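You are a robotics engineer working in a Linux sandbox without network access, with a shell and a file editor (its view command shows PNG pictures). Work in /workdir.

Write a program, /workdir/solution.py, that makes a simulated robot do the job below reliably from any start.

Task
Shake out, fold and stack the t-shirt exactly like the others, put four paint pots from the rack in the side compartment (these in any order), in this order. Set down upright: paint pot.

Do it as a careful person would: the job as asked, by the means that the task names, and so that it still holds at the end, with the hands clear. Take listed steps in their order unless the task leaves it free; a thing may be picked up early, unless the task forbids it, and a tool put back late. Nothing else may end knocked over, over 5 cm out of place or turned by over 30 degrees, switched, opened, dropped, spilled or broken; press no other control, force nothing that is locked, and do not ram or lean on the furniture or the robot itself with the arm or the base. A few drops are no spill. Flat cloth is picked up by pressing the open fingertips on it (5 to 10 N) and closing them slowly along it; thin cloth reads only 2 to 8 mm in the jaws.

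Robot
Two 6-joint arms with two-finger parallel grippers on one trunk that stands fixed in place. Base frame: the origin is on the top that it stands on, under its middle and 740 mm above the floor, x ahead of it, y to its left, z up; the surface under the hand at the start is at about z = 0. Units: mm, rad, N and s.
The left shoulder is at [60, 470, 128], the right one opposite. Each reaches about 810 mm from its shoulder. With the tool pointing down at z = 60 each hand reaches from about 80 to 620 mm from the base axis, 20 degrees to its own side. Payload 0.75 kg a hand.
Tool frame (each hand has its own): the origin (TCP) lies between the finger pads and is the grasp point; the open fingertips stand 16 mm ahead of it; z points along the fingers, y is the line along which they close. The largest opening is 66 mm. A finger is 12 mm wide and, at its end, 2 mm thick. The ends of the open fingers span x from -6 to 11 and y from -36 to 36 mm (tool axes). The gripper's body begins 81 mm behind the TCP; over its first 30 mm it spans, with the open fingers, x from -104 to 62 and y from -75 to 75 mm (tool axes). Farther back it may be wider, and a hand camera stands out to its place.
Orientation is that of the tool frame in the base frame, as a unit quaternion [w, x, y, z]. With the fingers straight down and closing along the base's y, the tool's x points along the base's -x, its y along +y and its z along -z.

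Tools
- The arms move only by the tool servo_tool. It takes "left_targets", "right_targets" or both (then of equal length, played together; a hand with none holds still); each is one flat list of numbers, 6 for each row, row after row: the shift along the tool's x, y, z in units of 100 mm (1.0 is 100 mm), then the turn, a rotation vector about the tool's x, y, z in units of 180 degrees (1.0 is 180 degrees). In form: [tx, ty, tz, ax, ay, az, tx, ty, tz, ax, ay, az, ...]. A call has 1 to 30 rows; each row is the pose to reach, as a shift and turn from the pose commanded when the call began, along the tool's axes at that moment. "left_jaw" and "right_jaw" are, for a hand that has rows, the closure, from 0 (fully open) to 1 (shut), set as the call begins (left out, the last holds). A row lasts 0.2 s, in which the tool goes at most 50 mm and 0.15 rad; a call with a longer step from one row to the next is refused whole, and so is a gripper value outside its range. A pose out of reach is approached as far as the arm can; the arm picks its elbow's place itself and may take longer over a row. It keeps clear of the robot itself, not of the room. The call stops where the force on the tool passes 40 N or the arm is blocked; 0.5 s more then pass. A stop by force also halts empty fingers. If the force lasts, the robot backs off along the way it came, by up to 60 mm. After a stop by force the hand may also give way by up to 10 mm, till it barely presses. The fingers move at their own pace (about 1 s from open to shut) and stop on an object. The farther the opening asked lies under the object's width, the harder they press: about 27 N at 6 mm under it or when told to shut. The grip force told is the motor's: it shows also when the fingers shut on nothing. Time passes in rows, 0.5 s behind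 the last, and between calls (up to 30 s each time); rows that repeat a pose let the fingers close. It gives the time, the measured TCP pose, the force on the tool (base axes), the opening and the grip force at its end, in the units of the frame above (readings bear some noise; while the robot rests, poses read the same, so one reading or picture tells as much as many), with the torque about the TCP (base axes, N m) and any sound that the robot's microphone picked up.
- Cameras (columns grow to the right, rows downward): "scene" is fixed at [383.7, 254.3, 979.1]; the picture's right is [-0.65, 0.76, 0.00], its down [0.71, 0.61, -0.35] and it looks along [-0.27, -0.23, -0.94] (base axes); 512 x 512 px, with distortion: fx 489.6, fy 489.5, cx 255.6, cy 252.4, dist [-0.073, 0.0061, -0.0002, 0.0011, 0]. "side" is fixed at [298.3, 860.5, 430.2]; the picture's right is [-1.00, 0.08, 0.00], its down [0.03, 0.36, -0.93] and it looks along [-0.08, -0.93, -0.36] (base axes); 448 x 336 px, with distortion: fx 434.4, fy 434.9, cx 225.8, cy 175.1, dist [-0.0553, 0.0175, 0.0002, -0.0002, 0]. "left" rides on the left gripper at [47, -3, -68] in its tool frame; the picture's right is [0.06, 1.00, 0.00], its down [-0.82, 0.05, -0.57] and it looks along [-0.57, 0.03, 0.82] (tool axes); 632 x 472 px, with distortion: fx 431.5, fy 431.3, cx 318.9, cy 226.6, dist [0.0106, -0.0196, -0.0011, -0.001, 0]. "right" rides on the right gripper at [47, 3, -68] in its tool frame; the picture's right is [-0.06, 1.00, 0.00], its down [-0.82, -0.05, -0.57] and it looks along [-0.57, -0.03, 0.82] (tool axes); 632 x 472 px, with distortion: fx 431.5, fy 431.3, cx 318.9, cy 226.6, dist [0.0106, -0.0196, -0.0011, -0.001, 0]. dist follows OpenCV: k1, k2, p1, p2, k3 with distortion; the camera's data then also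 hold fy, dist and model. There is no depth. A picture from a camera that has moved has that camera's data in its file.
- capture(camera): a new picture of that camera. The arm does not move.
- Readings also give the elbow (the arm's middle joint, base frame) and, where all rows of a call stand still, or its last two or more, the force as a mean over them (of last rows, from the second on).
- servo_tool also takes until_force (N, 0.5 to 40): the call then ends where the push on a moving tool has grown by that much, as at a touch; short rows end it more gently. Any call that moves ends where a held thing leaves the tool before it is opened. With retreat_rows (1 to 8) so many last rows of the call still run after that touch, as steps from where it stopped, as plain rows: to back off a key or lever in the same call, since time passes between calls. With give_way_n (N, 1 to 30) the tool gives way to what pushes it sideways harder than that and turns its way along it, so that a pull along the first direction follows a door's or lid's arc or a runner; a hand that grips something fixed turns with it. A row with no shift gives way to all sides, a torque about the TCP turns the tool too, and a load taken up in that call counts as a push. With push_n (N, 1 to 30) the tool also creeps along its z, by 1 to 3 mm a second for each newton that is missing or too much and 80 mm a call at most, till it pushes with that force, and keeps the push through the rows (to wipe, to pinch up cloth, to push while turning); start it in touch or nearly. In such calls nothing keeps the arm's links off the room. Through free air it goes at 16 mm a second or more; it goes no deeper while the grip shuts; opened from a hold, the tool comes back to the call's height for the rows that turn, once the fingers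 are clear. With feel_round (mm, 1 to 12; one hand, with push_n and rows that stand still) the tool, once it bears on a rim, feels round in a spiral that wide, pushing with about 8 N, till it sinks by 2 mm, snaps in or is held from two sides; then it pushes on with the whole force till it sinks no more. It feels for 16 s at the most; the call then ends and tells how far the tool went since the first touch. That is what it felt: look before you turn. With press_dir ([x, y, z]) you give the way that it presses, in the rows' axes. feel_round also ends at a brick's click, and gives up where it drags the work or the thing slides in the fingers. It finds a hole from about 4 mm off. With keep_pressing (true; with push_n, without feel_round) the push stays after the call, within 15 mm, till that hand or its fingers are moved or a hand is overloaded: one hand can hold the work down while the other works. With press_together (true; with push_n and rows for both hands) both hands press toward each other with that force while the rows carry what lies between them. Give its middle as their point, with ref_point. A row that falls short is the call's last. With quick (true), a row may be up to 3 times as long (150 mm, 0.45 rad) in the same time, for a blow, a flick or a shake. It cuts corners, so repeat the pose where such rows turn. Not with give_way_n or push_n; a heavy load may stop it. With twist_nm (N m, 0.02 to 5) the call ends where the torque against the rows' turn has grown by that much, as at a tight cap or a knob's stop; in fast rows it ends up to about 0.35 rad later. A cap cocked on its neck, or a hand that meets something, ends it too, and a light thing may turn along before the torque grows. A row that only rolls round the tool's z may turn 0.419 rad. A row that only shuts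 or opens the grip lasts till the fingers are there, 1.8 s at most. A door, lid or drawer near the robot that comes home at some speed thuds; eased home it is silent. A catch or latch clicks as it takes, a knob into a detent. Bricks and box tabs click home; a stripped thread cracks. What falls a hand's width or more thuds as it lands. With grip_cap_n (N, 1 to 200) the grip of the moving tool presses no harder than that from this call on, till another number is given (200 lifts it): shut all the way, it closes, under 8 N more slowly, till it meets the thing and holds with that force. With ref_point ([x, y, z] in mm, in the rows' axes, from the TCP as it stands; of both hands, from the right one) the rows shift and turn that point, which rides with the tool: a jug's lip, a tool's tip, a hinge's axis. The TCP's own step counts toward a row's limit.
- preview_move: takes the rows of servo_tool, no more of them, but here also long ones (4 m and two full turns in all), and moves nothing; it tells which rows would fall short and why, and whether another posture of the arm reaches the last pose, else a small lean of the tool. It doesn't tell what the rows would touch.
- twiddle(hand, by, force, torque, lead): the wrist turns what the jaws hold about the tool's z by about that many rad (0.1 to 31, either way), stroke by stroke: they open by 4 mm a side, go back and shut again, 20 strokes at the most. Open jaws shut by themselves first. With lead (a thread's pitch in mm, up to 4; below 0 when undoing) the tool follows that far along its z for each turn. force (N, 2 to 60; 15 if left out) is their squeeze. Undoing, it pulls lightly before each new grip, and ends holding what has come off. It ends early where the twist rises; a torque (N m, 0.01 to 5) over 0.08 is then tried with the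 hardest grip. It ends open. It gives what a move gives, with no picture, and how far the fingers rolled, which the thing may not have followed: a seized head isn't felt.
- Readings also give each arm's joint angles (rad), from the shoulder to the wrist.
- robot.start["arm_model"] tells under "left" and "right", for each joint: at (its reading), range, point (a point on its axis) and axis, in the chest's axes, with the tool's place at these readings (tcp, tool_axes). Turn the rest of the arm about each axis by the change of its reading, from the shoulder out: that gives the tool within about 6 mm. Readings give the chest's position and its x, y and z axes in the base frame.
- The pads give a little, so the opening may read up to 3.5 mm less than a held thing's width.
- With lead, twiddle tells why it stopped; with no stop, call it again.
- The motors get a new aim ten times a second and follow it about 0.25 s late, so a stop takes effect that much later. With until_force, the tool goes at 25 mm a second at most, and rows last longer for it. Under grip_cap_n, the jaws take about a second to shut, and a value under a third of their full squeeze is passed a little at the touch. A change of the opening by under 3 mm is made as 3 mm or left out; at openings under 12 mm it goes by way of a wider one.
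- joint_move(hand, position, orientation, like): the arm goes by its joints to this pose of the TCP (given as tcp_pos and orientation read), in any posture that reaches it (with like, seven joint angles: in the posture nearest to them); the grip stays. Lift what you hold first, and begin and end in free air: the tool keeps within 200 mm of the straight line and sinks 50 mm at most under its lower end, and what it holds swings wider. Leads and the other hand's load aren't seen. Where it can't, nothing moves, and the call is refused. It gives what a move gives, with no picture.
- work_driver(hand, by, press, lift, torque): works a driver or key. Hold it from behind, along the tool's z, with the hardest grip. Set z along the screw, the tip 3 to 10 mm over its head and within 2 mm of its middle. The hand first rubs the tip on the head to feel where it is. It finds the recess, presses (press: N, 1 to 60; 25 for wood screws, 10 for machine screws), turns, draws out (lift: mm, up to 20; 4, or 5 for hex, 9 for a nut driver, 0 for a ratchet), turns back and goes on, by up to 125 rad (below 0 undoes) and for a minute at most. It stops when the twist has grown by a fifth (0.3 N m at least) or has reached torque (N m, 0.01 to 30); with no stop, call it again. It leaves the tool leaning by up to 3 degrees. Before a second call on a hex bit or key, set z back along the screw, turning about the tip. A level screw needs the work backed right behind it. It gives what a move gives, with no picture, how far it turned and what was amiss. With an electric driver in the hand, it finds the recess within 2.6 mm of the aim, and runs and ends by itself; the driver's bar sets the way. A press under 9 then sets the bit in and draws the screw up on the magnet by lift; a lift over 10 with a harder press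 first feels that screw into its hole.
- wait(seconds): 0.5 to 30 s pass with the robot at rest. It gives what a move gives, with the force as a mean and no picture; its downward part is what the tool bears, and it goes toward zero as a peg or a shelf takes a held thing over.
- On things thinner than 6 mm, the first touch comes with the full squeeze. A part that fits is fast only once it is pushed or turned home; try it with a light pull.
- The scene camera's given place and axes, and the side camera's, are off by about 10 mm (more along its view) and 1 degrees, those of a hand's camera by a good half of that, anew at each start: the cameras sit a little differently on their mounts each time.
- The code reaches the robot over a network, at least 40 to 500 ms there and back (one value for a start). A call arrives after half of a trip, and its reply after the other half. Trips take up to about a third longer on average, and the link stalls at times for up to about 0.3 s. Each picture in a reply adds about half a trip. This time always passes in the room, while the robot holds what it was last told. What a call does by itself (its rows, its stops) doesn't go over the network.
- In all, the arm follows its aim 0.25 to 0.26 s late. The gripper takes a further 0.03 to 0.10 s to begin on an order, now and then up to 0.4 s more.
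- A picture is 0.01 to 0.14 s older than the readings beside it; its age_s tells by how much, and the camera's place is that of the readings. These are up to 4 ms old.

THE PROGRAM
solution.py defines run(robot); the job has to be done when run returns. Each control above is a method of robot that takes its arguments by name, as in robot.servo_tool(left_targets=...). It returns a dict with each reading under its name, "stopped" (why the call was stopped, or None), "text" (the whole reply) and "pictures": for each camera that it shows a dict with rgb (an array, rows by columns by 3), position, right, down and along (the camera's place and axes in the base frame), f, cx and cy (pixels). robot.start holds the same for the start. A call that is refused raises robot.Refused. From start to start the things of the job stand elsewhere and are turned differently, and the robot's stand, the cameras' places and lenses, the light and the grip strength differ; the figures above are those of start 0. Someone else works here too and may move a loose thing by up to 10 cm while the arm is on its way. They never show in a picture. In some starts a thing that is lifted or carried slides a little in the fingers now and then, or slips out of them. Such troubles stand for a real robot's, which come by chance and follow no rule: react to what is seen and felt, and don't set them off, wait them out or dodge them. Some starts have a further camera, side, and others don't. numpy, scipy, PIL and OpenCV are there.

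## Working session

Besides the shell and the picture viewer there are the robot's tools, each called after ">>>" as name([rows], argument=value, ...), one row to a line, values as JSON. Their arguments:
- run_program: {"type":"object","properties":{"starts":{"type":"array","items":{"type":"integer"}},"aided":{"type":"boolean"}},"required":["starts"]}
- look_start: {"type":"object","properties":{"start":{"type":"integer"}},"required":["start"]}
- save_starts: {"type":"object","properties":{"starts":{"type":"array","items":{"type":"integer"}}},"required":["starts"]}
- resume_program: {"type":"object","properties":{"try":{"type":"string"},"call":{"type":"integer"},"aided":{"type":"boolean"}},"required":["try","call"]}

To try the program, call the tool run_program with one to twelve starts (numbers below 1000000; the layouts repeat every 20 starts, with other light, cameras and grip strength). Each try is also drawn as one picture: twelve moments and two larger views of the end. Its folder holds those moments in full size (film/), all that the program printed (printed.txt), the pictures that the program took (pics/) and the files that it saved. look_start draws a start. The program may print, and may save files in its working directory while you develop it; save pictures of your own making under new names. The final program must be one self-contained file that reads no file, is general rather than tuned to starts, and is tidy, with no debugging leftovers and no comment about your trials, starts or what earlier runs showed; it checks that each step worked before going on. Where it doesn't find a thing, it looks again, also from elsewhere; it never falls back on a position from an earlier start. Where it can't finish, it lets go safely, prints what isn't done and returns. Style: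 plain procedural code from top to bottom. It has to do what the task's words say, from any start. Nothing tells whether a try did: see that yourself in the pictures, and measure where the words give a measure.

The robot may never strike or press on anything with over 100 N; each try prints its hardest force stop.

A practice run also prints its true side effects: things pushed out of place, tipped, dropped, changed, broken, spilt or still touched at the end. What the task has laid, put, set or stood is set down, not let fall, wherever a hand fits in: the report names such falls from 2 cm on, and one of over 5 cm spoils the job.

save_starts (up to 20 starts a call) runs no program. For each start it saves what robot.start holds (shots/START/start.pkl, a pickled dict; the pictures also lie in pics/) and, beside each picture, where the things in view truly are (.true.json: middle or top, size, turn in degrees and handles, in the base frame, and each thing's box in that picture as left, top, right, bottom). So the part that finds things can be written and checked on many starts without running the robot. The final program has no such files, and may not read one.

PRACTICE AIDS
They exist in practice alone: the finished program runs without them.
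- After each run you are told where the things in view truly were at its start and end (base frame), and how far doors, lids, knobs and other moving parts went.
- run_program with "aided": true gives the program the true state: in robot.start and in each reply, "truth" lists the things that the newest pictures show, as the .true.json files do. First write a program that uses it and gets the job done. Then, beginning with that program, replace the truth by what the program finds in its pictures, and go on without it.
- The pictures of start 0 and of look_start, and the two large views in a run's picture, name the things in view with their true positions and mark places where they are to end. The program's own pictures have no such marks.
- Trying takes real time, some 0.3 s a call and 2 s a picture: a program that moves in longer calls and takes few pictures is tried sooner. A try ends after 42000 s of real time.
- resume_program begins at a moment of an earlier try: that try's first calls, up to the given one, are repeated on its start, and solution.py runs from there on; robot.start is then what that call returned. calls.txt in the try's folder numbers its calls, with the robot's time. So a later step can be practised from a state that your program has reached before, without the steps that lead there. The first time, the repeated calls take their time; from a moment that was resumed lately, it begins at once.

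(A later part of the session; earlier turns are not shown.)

```bash
cd /workdir && ls && cat build.py && wc -l parts/*.py lib.py
```

```text
__pycache__
build.py
data.py
dry.py
lib.py
lib0.py
lib1.py
main.py
parts
pics
runs
shots
show.py
sol007.py
solution.py
start0
t1.py
t2.py
t3.py
t4.py
t5.py
t6.py
t7.py
t8.py
t9.py
t_arm.py
t_cal.py
tools.py
v
vis.py
import glob,sys
src=''.join(open(f).read() for f in sorted(glob.glob('/workdir/parts/*.py'))).rstrip()+'\n'
open('/workdir/main.py','w').write(src)
   61 parts/a_head.py
   93 parts/b_cam.py
  138 parts/c_shirt.py
  105 parts/d_box.py
  149 lib.py
  546 total
```

```bash
cd /workdir && cat parts/a_head.py parts/b_cam.py parts/c_shirt.py parts/d_box.py
```

```text
"""Shake out, fold and stack the t-shirt, then put the four paint pots in the side compartment.

Lengths are in mm in the base frame, headings in degrees from +x toward +y.
"""
import cv2
import numpy as np
from scipy import ndimage
from scipy.optimize import least_squares
from scipy.spatial.transform import Rotation

HANDS = ("left", "right")
SHOULDER = {"left": np.array([60.0, 470, 128]), "right": np.array([60.0, -470, 128])}
TABLE_EDGE = 560

state = {"reading": {}, "command": {}, "goal": {}}


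class Setback(Exception):
    """A step did not go as planned."""


# ---------------------------------------------------------------- plane geometry

def unit(vector):
    return vector / max(np.linalg.norm(vector), 1e-9)


def heading(vector):
    return np.degrees(np.arctan2(vector[1], vector[0]))


def toward(angle):
    return np.array([np.cos(np.radians(angle)), np.sin(np.radians(angle))])


def wrap(angle, period=360):
    return (angle + period / 2) % period - period / 2


def azimuth(hand, point):
    return heading(np.asarray(point)[:2] - SHOULDER[hand][:2])


def radius(hand, point):
    return np.linalg.norm(np.asarray(point)[:2] - SHOULDER[hand][:2])


def axes(angle):
    """Rows: the direction across a heading (to its right) and the direction along it."""
    return np.array([toward(angle - 90), toward(angle)])


def placed(frame, points):
    """Base-frame places of (across, along) points of a frame (x, y, heading)."""
    return frame[:2] + np.asarray(points, float) @ axes(frame[2])


def local(frame, points):
    return (points - frame[:2]) @ axes(frame[2]).T


# ---------------------------------------------------------------- cameras

CELL = 2.0
GRID = np.stack(np.meshgrid(np.arange(-160, 660, CELL), np.arange(-440, 860, CELL), indexing="ij"), -1)
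PLATE_RADIUS, PLATE_TOP = 102.3, 8.0


def at_height(points, z):
    return np.concatenate([points, np.full(np.shape(points)[:-1] + (1,), z)], -1)


def project(camera, points):
    offset = points - camera["position"]
    depth = np.maximum(offset @ camera["along"], 1.0)
    x, y = offset @ camera["right"] / depth, offset @ camera["down"] / depth
    k1, k2, p1, p2, k3 = camera["dist"]
    r2 = np.minimum(x * x + y * y, 1.5)
    gain = 1 + k1 * r2 + k2 * r2 ** 2 + k3 * r2 ** 3
    u = x * gain + 2 * p1 * x * y + p2 * (r2 + 2 * x * x)
    v = y * gain + p1 * (r2 + 2 * y * y) + 2 * p2 * x * y
    return np.stack([camera["f"] * u + camera["cx"], camera["fy"] * v + camera["cy"]], -1)


def unproject(camera, pixels, z):
    matrix = np.array([[camera["f"], 0, camera["cx"]], [0, camera["fy"], camera["cy"]], [0, 0, 1]])
    pixels = np.asarray(pixels, float).reshape(-1, 1, 2)
    flat = cv2.undistortPoints(pixels, matrix, np.asarray(camera["dist"], float))[:, 0]
    rays = flat[:, :1] * camera["right"] + flat[:, 1:] * camera["down"] + camera["along"]
    return (camera["position"] + rays * (z - camera["position"][2]) / rays[:, 2:])[:, :2]


def corrected(camera, fix):
    """The camera shifted by fix[:3] and turned by the rotation vector fix[3:]."""
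    turn = Rotation.from_rotvec(fix[3:]).as_matrix()
    turned = {name: turn @ camera[name] for name in ("right", "down", "along")}
    return {**camera, **turned, "position": camera["position"] + fix[:3]}


def sample(camera, image, points, outside=np.nan):
    pixels = project(camera, points)
    return ndimage.map_coordinates(image, [pixels[..., 1], pixels[..., 0]], order=1, cval=outside)


def on_grid(image, points):
    index = (points - GRID[0, 0]) / CELL
    return ndimage.map_coordinates(image, np.moveaxis(index, -1, 0), order=1, mode="nearest")


def softened(gap, scale):
    """Residuals whose squares make a loss that tolerates outliers."""
    return np.sign(gap) * np.sqrt(np.log1p((gap / scale) ** 2))


def signed_distance(mask):
    return ndimage.distance_transform_edt(~mask) - ndimage.distance_transform_edt(mask)


def calibrate_scene(camera):
    """The scene camera's mounting error, from the rims of the arms' octagonal base plates."""
    light = np.log(camera["rgb"].astype(float).mean(2) + 10)
    angles = np.radians(np.repeat([-135, -90, -45, 0, 45, 90, 135], 9))
    normal = np.c_[np.cos(angles), np.sin(angles), 0 * angles]
    tangent = np.c_[-np.sin(angles), np.cos(angles), 0 * angles]
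    octagon = PLATE_RADIUS * normal + np.tile(np.linspace(-32, 32, 9), 7)[:, None] * tangent
    rims = [octagon + [x, y, PLATE_TOP] for x, y, _ in SHOULDER.values()]
    shifts = np.array([[x, y, 0.0] for x in range(-70, 71, 2) for y in range(-70, 71, 2)])
    scores = []
    for rim in rims:
        at = rim + shifts[:, None]
        step = np.nan_to_num(sample(camera, light, at + 3 * normal) - sample(camera, light, at - 3 * normal))
        scores.append(np.clip(step, -0.5, 0.5).sum(1).reshape(71, 71))
    support = [ndimage.maximum_filter(score, 25) for score in scores]
    guess = np.vstack([rims[k] + shifts[np.argmax(scores[k] + support[1 - k])] for k in (0, 1)])
    rim, normal = np.vstack(rims), np.vstack([normal, normal])
    reach = np.arange(-6, 6.01, 0.25)
    fix = np.zeros(6)
    for scale in (3.0, 1.0, 1.0):
        seen = corrected(camera, fix)
        level = sample(seen, light, guess[:, None] + reach[:, None] * normal[:, None])
        good = level[:, -1] - level[:, 0] > 0.4
        rise = np.clip(np.diff(np.exp(level[good]), axis=1), 0, None) ** 2
        offset = rise @ (reach[1:] - 0.125) / rise.sum(1)
        pixels = project(seen, guess[good] + offset[:, None] * normal[good])

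        def misfit(trial):
            gap = (unproject(corrected(camera, trial), pixels, PLATE_TOP) - rim[good, :2]) * normal[good, :2]
            return np.r_[softened(gap.sum(1), scale), trial[:3] / [8, 8, 14], trial[3:] / np.radians(0.8)]

        fix = least_squares(misfit, fix, x_scale=[10] * 3 + [0.01] * 3).x
        guess = rim
    return fix


# ---------------------------------------------------------------- seeing the shirt

# The flat shirt in its own frame: across, and along from the middle of the neck toward the hem.
HALF = np.array([[174, 455], [180, 175], [216, 175], [273, 83], [57, -13], [30, 0]], float)
OUTLINE = np.vstack([HALF, HALF[::-1] * [-1, 1]])
HEM, SLEEVE = HALF[0], HALF[3]
CLOTH_TOP = 4.0


def is_cloth(rgb):
    red, green, blue = np.moveaxis(cv2.GaussianBlur(rgb, (3, 3), 0.6).astype(float), -1, 0)
    return (green - red > 0.25 * green + 4) & (blue - red > 0.2 * green) & (green > 0.85 * blue)


def classify(camera):
    """Per pixel: 1 for cloth, 0 where the dark robot hides the table, -1 for the rest."""
    cloth = ndimage.binary_opening(is_cloth(camera["rgb"]))
    light = camera["rgb"].mean(2)
    dark = ndimage.binary_opening((light < 0.5 * np.percentile(light, 70)) & ~cloth, iterations=3)
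    return np.where(ndimage.binary_dilation(dark, iterations=3), 0.0, np.where(cloth, 1.0, -1.0))


def from_above(camera, labels):
    return sample(camera, labels, at_height(GRID, CLOTH_TOP), outside=0.0)


def largest(mask):
    parts, count = ndimage.label(mask)
    return parts == 1 + np.argmax(np.bincount(parts.ravel(), minlength=count + 2)[1:])


def silhouette(view):
    """The loose shirt's cells in a view from above, with its print filled in."""
    cloth = (view > 0.02) & (GRID[..., 1] > -20)
    return largest(ndimage.binary_fill_holes(ndimage.binary_closing(cloth, iterations=3)))


def rim_of(mask, known):
    """Points on the mask's edge, where that edge is really seen."""
    edge = mask & ~ndimage.binary_erosion(mask)
    return GRID[edge & ndimage.binary_erosion(known, iterations=4)]


def register(camera, labels, rim):
    """A hand camera corrected so that it sees the shirt's edge where the scene camera does."""
    if len(rim) < 60:
        return camera
    points = at_height(rim[::3], CLOTH_TOP)
    distance = signed_distance(ndimage.binary_fill_holes(labels > 0))
    hidden = ndimage.binary_dilation(labels == 0, iterations=3).astype(float)

    def gaps(fix):
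        trial = corrected(camera, fix)
        unseen = sample(trial, hidden, points, outside=1.0) > 0.5
        return np.where(unseen, 8.0, sample(trial, distance, points, outside=0.0))

    def misfit(fix, scale):
        return np.r_[0.3 * softened(gaps(fix), scale), fix[:3] / 7, fix[3:] / np.radians(3)]

    turns = np.radians(np.arange(-6, 6.1, 1.5))
    fix = min((np.r_[0, 0, 0, a, b, c] for a in turns for b in turns for c in turns),
              key=lambda trial: np.sum(misfit(trial, 10) ** 2))
    for scale in (6, 2):
        fix = least_squares(misfit, fix, x_scale=[10] * 3 + [0.01] * 3, args=(scale,)).x
    state["last_fix"] = fix  # DBG
    return corrected(camera, fix)


def combine(scene, hand):
    """The shirt's cells and the cells seen at all, from the scene camera and a hand camera."""
    view = from_above(scene, classify(scene))
    known = ndimage.binary_erosion(ndimage.binary_closing(view != 0), iterations=2)
    labels = classify(hand)
    other = from_above(register(hand, labels, rim_of(silhouette(view), known)), labels)
    return silhouette(np.where(known, view, other)), known | ndimage.binary_closing(other != 0)


def cut(polygon, normal, limit):
    """The polygon without what lies farther than limit along normal."""
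    kept = []
    for a, b in zip(polygon, np.roll(polygon, -1, axis=0)):
        over_a, over_b = a @ normal - limit, b @ normal - limit
        if over_a <= 0:
            kept.append(a)
        if over_a * over_b < 0:
            kept.append(a + (b - a) * over_a / (over_a - over_b))
    return np.array(kept)


def filled(polygon, shape):
    """A mask of a polygon given in cell units."""
    corners = np.round(16 * polygon[:, ::-1]).astype(np.int32)
    return cv2.fillPoly(np.zeros(shape, np.uint8), [corners], 1, shift=4) > 0


def traced(polygon):
    """Evenly spaced points round a polygon."""
    closed = np.vstack([polygon, polygon[0]])
    length = np.r_[0, np.cumsum(np.linalg.norm(np.diff(closed, axis=0), axis=1))]
    steps = np.arange(0, length[-1], 8)
    return np.c_[np.interp(steps, length, closed[:, 0]), np.interp(steps, length, closed[:, 1])]


def refine(mask, known, points, frame):
    """The frame near the given one that lays the points best on the silhouette's edge."""
    distance = CELL * signed_distance(mask)
    points = points[on_grid(known.astype(float), placed(frame, points)) > 0.5]
    for scale in (12, 4):
        frame = least_squares(lambda trial: softened(on_grid(distance, placed(trial, points)), scale),
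                              frame, x_scale=[4, 4, 1]).x
    return frame


def match(mask, known, polygon):
    """How well a polygon can cover the silhouette (overlap over union), and its frame."""
    size, half = 4 * CELL, 48
    coarse = np.pad(np.where(mask, 1.0, -1.0 * known)[::4, ::4], half, constant_values=-1).astype(np.float32)
    middle = (polygon.min(0) + polygon.max(0)) / 2
    best = (-np.inf, None)
    for angle in range(0, 360, 5):
        kernel = filled((polygon - middle) @ axes(angle) / size + half, (2 * half + 1,) * 2)
        _, score, _, (column, row) = cv2.minMaxLoc(cv2.matchTemplate(coarse, kernel.astype(np.float32), cv2.TM_CCORR))
        if score > best[0]:
            best = (score, np.r_[GRID[4 * row, 4 * column] - middle @ axes(angle), angle])
    frame = refine(mask, known, traced(polygon), best[1])
    model = filled((placed(frame, polygon) - GRID[0, 0]) / CELL, mask.shape)
    return (model & mask).sum() / max((mask | (model & known)).sum(), 1), frame


DIAGONAL = np.array([0.640, 0.769])
SHAPES = {
    "flat": OUTLINE,
    "by the sleeves": cut(OUTLINE, np.array([0.0, -1.0]), -105),
    "by sleeve +1": cut(OUTLINE, DIAGONAL, 225),
    "by sleeve -1": cut(OUTLINE, DIAGONAL * [-1, 1], 225),
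}


# ---------------------------------------------------------------- seeing the pile, the box and the pots

PILE_HALF, PILE_TOP = np.array([107.5, 122.0]), 45.0
BOX_HALF, BOX_RIM, DIVIDER = np.array([171.0, 146.0]), 30.0, -79.5
POT_RADIUS, POT_HEIGHT = 16.5, 48.0
LID_HUES = {"green": (62, 14), "blue": (112, 10), "yellow": (25, 6), "red": (2, 8)}
CORNERS = np.array([[1, 1], [1, -1], [-1, -1], [-1, 1]])


def find_pile(scene):
    """The pile's frame: its middle, heading from the collar toward the fold. None if it is hidden."""
    cloth = sample(scene, is_cloth(scene["rgb"]) * 1.0, at_height(GRID, 30.0), outside=0.0) > 0.5
    cloth &= GRID[..., 1] < 30
    cloth = largest(ndimage.binary_opening(ndimage.binary_closing(cloth, iterations=2), iterations=2))
    if cloth.sum() * CELL ** 2 < 25000:
        return None
    middle, size, angle = cv2.minAreaRect(GRID[cloth].astype(np.float32))
    if not all(195 < side < 290 for side in size):
        return None
    sides = traced(PILE_HALF * CORNERS)
    sides = sides[np.min(np.abs(sides) - PILE_HALF, axis=1) < -25]
    return refine(cloth, np.ones_like(cloth), sides, np.r_[middle, wrap(angle, 90)])


def find_box(scene, pile):
    """The box's frame, from its bright rim and divider; the side compartment lies at negative across."""
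    steps = np.linspace(-0.9, 0.9, 19)
    lines = [(np.c_[across + 0 * steps, BOX_HALF[1] * steps], [1, 0]) for across in (-BOX_HALF[0], DIVIDER, BOX_HALF[0])]
    lines += [(np.c_[BOX_HALF[0] * steps, along + 0 * steps], [0, 1]) for along in (-BOX_HALF[1], BOX_HALF[1])]
    points = np.vstack([line for line, _ in lines])
    normals = np.repeat([normal for _, normal in lines], len(steps), axis=0)
    light = np.log(sample(scene, scene["rgb"].mean(2), at_height(GRID, BOX_RIM), outside=0.0) + 10)

    def ridge(frame):
        before, on, after = (on_grid(light, placed(frame, points + k * normals)) for k in (-5, 0, 5))
        return np.clip(on - (before + after) / 2, -0.15, 0.15).mean()

    frame = np.r_[placed(pile, [-47, -4]), pile[2]]
    for shifts, turns in ((np.arange(-24, 25, 3), np.arange(-8, 8.1, 1)), (np.arange(-2, 3), np.arange(-0.6, 0.7, 0.3))):
        frame = max((frame + [x, y, turn] for x in shifts for y in shifts for turn in turns), key=ridge)
    state["ridge"] = ridge(frame)  # DBG
    return frame if ridge(frame) > 0.04 else None


def lid_blobs(camera, colour):
    """The pixels (column, row) of each patch that has this lid's colour."""
    hue, saturation, value = np.moveaxis(cv2.cvtColor(camera["rgb"], cv2.COLOR_RGB2HSV).astype(int), -1, 0)
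    middle, spread = LID_HUES[colour]
    mask = (abs(wrap(hue - middle, 180)) <= spread) & (saturation > (170 if colour == "yellow" else 120)) & (value > 50)
    parts, count = ndimage.label(ndimage.binary_opening(mask, iterations=2))
    return [np.argwhere(parts == k)[:, ::-1] for k in range(1, count + 1)]


def find_pot(scene, colour):
    """Where the pot with this lid stands, or None."""
    found = []
    for blob in lid_blobs(scene, colour):
        points = unproject(scene, blob, POT_HEIGHT + 2)
        size = cv2.minAreaRect(points.astype(np.float32))[1]
        if 22 < min(size) and max(size) < 46 and points[:, 0].mean() < TABLE_EDGE:
            found.append(points.mean(0))
    return found[0] if len(found) == 1 else None


def calibrate_hand(camera, tcp, turn):
    """A hand camera shifted so that it sees the ends of its wide open fingers where they are."""
    light = camera["rgb"].max(2)
    dark = ndimage.binary_opening(light < 0.45 * np.percentile(light, 80), iterations=2)
    ends, pixels = [], []
    for side in (-1, 1):
        corners = tcp + np.array([[6, 34 * side, 16], [-6, 33 * side, 16]]) @ turn.T
        window = np.linalg.norm(np.indices(dark.shape)[::-1].T - project(camera, corners).mean(0), axis=-1).T < 110
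        finger = np.argwhere(largest(dark & window))[:, ::-1]
        if len(finger) < 500:
            return None
        for corner, outward in zip(corners, ([-0.7 * side, -0.7], [-side, 0.05])):
            extent = finger @ outward
            ends.append(corner)
            pixels.append(finger[extent > extent.max() - 0.8].mean(0))

    def misfit(shift):
        return (project(corrected(camera, np.r_[shift, 0, 0, 0]), np.array(ends)) - pixels).ravel()

    shift = least_squares(misfit, np.zeros(3)).x
    state["hand_fix"] = (np.round(turn.T @ shift, 1), np.round(misfit(shift)))  # DBG
    return turn.T @ shift if np.abs(misfit(shift)).max() < 12 and np.linalg.norm(shift) < 25 else None


def measure_lid(camera, colour, expected):
    """The middle of a lid's top, from its outline in a close picture. None if it is not near the expected place."""
    blobs = [blob for blob in lid_blobs(camera, colour) if len(blob) > 2500]
    if not blobs:
        return None
    blob = min(blobs, key=lambda blob: np.linalg.norm(blob.mean(0) - project(camera, expected)))
    outward = np.array([toward(angle) for angle in range(180, 361, 15)])
    circle = at_height(POT_RADIUS * np.array([toward(angle) for angle in range(0, 360, 5)]), 0.0)

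    def misfit(middle):
        return (project(camera, middle + circle) @ outward.T).max(0) - (blob @ outward.T).max(0) - 0.5

    middle = least_squares(misfit, expected).x
    state["lid_fit"] = (np.round(middle - expected, 1), np.round(np.abs(misfit(middle)).max(), 1))  # DBG
    return middle if np.abs(misfit(middle)).max() < 6 and np.linalg.norm(middle - expected) < 35 else None
```

```bash
cd /workdir && cat lib.py
```

```text
import numpy as np, time, os, json
from vis import *
_LOG=open('log.txt','a')
def log(*a): _LOG.write(' '.join(str(x) for x in a)+'\n'); _LOG.flush()
HANDS=('left','right')
class S: calls=0
CMD={}; LAST={}; AT={}
class Stopped(Exception): pass
def unit(v): v=np.asarray(v,float); return v/np.linalg.norm(v)
def heading(v): return np.degrees(np.arctan2(v[1],v[0]))
def toward(a): return np.array([np.cos(np.radians(a)),np.sin(np.radians(a))])
def wrap(a,period=360): return (a+period/2)%period-period/2
def quat2R(q): return Rot.from_quat([q[1],q[2],q[3],q[0]]).as_matrix()
def pos(h): return np.array(LAST[h+'_tcp_pos'],float)
def ori(h): return quat2R(LAST[h+'_orientation'])
def force(h): return np.array(LAST[h+'_contact_force'],float)
def width(h): return LAST[h+'_gripper_width']
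def azim(h,p): return heading(np.asarray(p)[:2]-SHOULDER[h][:2])
def radius(h,p): return np.linalg.norm(np.asarray(p)[:2]-SHOULDER[h][:2])
def yaw_of(M):
    z=M[:,2]; ax=np.cross(z,[0,0,-1.]); n=np.linalg.norm(ax)
    if n>1e-6: M=Rot.from_rotvec(ax/n*np.arctan2(n,-z[2])).as_matrix()@M
    return heading(-M[:2,0])
def sync(h):
    CMD[h]=(pos(h),ori(h)); a=azim(h,pos(h)); AT[h]=np.r_[pos(h),a+wrap(yaw_of(ori(h))-a),0]
def init(robot):
    S.R=robot; LAST.update(robot.start)
    for h in HANDS: sync(h)
    if robot.start['clock']==0:
        S.fix=calibrate_scene(robot.start['pictures']['scene']); np.save('fix.npy',S.fix)
    else:
        import pickle; st=pickle.load(open(f'/workdir/shots/{startno()}/start.pkl','rb'))
        S.fix=calibrate_scene(st['pictures']['scene']); np.save('fix.npy',S.fix)
def startno(): return int(os.getcwd().split('start')[-1].split('_')[0])
def runno(): return int(os.path.basename(os.getcwd()).split('_')[0])
def tee(): return [x for x in LAST['truth'] if 'own_corners' in x][0]
def tipped(tilt,a): return Rot.from_rotvec(np.radians(np.reshape(tilt,(-1,1)))*np.r_[toward(a-90),0]).as_matrix()
TILTS=np.arange(0,130,.5)
def pose(h,p,yaw,lean=0):
    p=np.array(p,float)+[0,0,21*min(1,(radius(h,p)/620)**2)]
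    M=tipped(TILTS,azim(h,p))@tipped(lean,yaw)[0]@Rot.from_euler('z',yaw,degrees=True).as_matrix()@np.diag([-1.,1,-1])
    w=p-200*M[:,:,2]-SHOULDER[h]; d=np.linalg.norm(w,axis=1); flat=np.hypot(w[:,0],w[:,1])
    rise=np.arctan2(w[:,2],flat)-np.arccos(np.clip(d/606,0,1))
    fore=np.c_[w[:,:2]*(np.cos(rise)/flat)[:,None],np.sin(rise)]
    bend=np.degrees(np.arccos(np.clip((fore*M[:,:,2]).sum(1),-1,1)))
    excess=np.maximum(d-590,bend-118)
    if excess.min()>10: log('  !! out of reach',h,np.round(p),round(excess.min()))
    return p,M[np.argmax(excess<=max(0,excess.min()+1))]
def brief(r):
    s=f"t={r['clock']:.1f} {(r['stopped'] or '')[:90]}"
    for h in HANDS:
        s+=f" | {h[0]} {np.round(pos(h)).astype(int)} e={np.round(pos(h)-AT[h][:3]).astype(int)} a={np.degrees(Rot.from_matrix(ori(h)@CMD[h][1].T).magnitude()):.0f} F={np.int32(r[h+'_contact_force'])} w={width(h)}"
    return s
def play(paths,jaws={},**kw):
    n=len(next(iter(paths.values())))
    for i in range(0,n,30):
        a=dict(kw)
        for h,p in paths.items():
            p0,M0=CMD[h]
            a[h+'_targets']=[float(v) for q,M in p[i:i+30] for v in np.r_[M0.T@(q-p0)/100,Rot.from_matrix(M0.T@M).as_rotvec()/np.pi]]
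            if h in jaws: a[h+'_jaw']=float(np.clip(1-jaws[h]/66,0,1))
        t=time.time(); r=S.R.servo_tool(**a); LAST.update(r)
        for h,p in paths.items(): CMD[h]=p[i:i+30][-1]
        S.calls+=1
        log(f'#{S.calls}[{time.time()-t:.0f}s]',brief(r))
        with open('text.txt','a') as f: f.write(f'#{S.calls} '+r['text']+'\n')
        with open('arm.jsonl','a') as f: f.write(json.dumps({h:[list(CMD[h][0]),CMD[h][1].tolist(),r[h+'_tcp_pos'],r[h+'_orientation'],r[h+'_joint angles'],r[h+'_contact_force'],r[h+'_moment']] for h in paths})+'\n')
        if r['stopped'] or 'out of reach' in r['text']:
            for h in paths: sync(h)
            raise Stopped(r['stopped'] or 'out of reach')
def blend(a,b,s):
    return (a[0]+(b[0]-a[0])*s,a[1]@Rot.from_rotvec(Rot.from_matrix(a[1].T@b[1]).as_rotvec()*s).as_matrix())
def retime(dense,step):
    cost=np.zeros(len(next(iter(dense.values())))-1)
    for p in dense.values():
        P=np.array([q[0] for q in p]); M=Rot.from_matrix([q[1] for q in p])
        cost=np.maximum(cost,np.maximum(np.linalg.norm(np.diff(P,axis=0),axis=1)/step,(M[:-1].inv()*M[1:]).magnitude()/.14))
    c=np.r_[0,np.cumsum(cost+1e-9)]; n=max(1,int(np.ceil(c[-1]))); at=np.interp(np.arange(1,n+1)*c[-1]/n,c,np.arange(len(c)))
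    k=np.minimum(at.astype(int),len(c)-2)
    return {h:[blend(p[i],p[i+1],a-i) for a,i in zip(at,k)] for h,p in dense.items()}
def go(step=48,jaws={},hold=0,opts={},**ways):
    """ways: hand=[(x,y,z[,yaw[,lean]]),...]"""
    dense={}
    for h,way in ways.items():
        if np.isscalar(way[0]): way=[way]
        a=AT[h]; out=[CMD[h]]
        for w in way:
            b=np.r_[w,a[len(w):]]; P,M=pose(h,a[:3],*a[3:])
            off=out[-1][0]-P; rest=Rot.from_matrix(M.T@out[-1][1]).as_rotvec()
            for s in np.linspace(0,1,13)[1:]:
                c=a+(b-a)*s; P,M=pose(h,c[:3],*c[3:]); out.append((P+off*(1-s),M@Rot.from_rotvec(rest*(1-s)).as_matrix()))
            a=b
        dense[h]=out; AT[h]=a
    paths=retime(dense,step)
    play({h:p+[p[-1]]*hold for h,p in paths.items()},jaws,**opts)
def grip(opts={},**jaws): return play({h:[CMD[h]] for h in jaws},jaws,**opts)
def jump(h,w):
    AT[h]=np.array(w,float); CMD[h]=pose(h,w[:3],*w[3:]); q=Rot.from_matrix(CMD[h][1]).as_quat(); t=time.time()
    like=list(LAST[h+'_joint angles']); like[4]=0.; like[6]=float(np.radians(w[3]-azim(h,w)))
    r=S.R.joint_move(hand=h,position=CMD[h][0].tolist(),orientation=[float(v) for v in np.roll(q,1)],like=like); LAST.update(r); S.calls+=1
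    log(f'#{S.calls}[{time.time()-t:.0f}s] jump',brief(r),r[h+'_joint angles'])
def cap(c):
    r=S.R.capture(camera=c); LAST.update(r); S.calls+=1
    T=[x for x in r.get('truth') or [] if 'own_corners' in x]
    log(f'#{S.calls} cap',c,*[f"TRUE {np.int32(x['own_corners']).tolist()} {np.int32(x['neck']).tolist()} {x['lies_open']} {x['top_z']}" for x in T])
    with open('truth.jsonl','a') as f: f.write(json.dumps([c,r.get('truth')])+'\n')
    p=r['pictures'][c]
    return corrected(p,S.fix) if c=='scene' else p
def near_yaw(h,p,yaw,period=180): a=azim(h,p); return a+wrap(yaw-a,period)
def touch(h,xy,yaw,lean=0,z=0):
    """TCP place at which the fingertips touch xy"""
    M=pose(h,np.r_[xy,z+18.],yaw,lean)[1]
    p=np.r_[xy,z]-M@[2.5,0,16]; p[2]+=3+8*abs(M[2,0])
    return p
def pinch(opening=38,z=0,hover=70,**at):
    """at: hand=(x,y,yaw[,lean])"""
    at={h:(*v,0)[:4] for h,v in at.items()}
    T={h:touch(h,v[:2],*v[2:],z=z) for h,v in at.items()}
    go(jaws={h:opening for h in at},**{h:[(*T[h][:2],max(AT[h][2],T[h][2]+hover),*at[h][2:]),T[h]+[0,0,hover],T[h]+[0,0,22]] for h in at})
    rest={h:min(force(h)[2],4) for h in at}; soft={h:.15+3*(radius(h,T[h])/1000)**2 for h in at}
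    aim={h:T[h]-(pos(h)-AT[h][:3])-[0,0,4*soft[h]-1] for h in at}
    for k in range(6):
        go(step=20,**aim)
        push={h:force(h)[2]-rest[h] for h in at}
        log('   pinch miss',*[(h,np.round(pos(h)-T[h],1).tolist(),float(round(push[h],1))) for h in at])
        aim={h:AT[h][:3]-[0,0,np.clip((7-push[h])*soft[h],2,10)] for h in at if push[h]<4}
        if not aim: break
    grip(**{h:0 for h in at})
def shake(n=2,d=(0,0,-80),hands=HANDS):
    return play({h:[(CMD[h][0]+d,CMD[h][1]),CMD[h]]*n+[CMD[h]] for h in hands},quick=True)
PARK={'left':(400,660,340,-106,0),'right':(280,-430,280,20,0)}

def let_go(*hands,rise=110):
    hands=hands or HANDS
    grip(**{h:42 for h in hands})
    go(**{h:[AT[h][:3]-35*CMD[h][1][:,2]+[0,0,15],AT[h][:3]-35*CMD[h][1][:,2]+[0,0,rise]] for h in hands})
def park(): go(jaws={'left':66,'right':66},**PARK)
def span(): v=AT['left'][:2]-AT['right'][:2]; return np.linalg.norm(v),90+wrap(heading(v)-90)
def carry(*stations,**kw):
    """stations: (x,y,z of right hand, heading to left hand, distance)"""
    d,a=span(); now=np.r_[AT['right'][:3],a,d]; dz=AT['left'][2]-AT['right'][2]
    ways={h:[] for h in HANDS}; spin={h:AT[h][3]-a for h in HANDS}
    for st in stations:
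        for s in np.linspace(0,1,2+int(abs(st[3]-now[3])/15))[1:]:
            c=now+(np.array(st)-now)*s
            for h,p in(('right',c[:2]),('left',c[:2]+c[4]*toward(c[3]))):
                az=azim(h,p); ways[h].append((*p,c[2],np.clip(spin[h]+c[3],az-140,az+140)))
        now=np.array(st,float)
    go(**ways,**kw)
```

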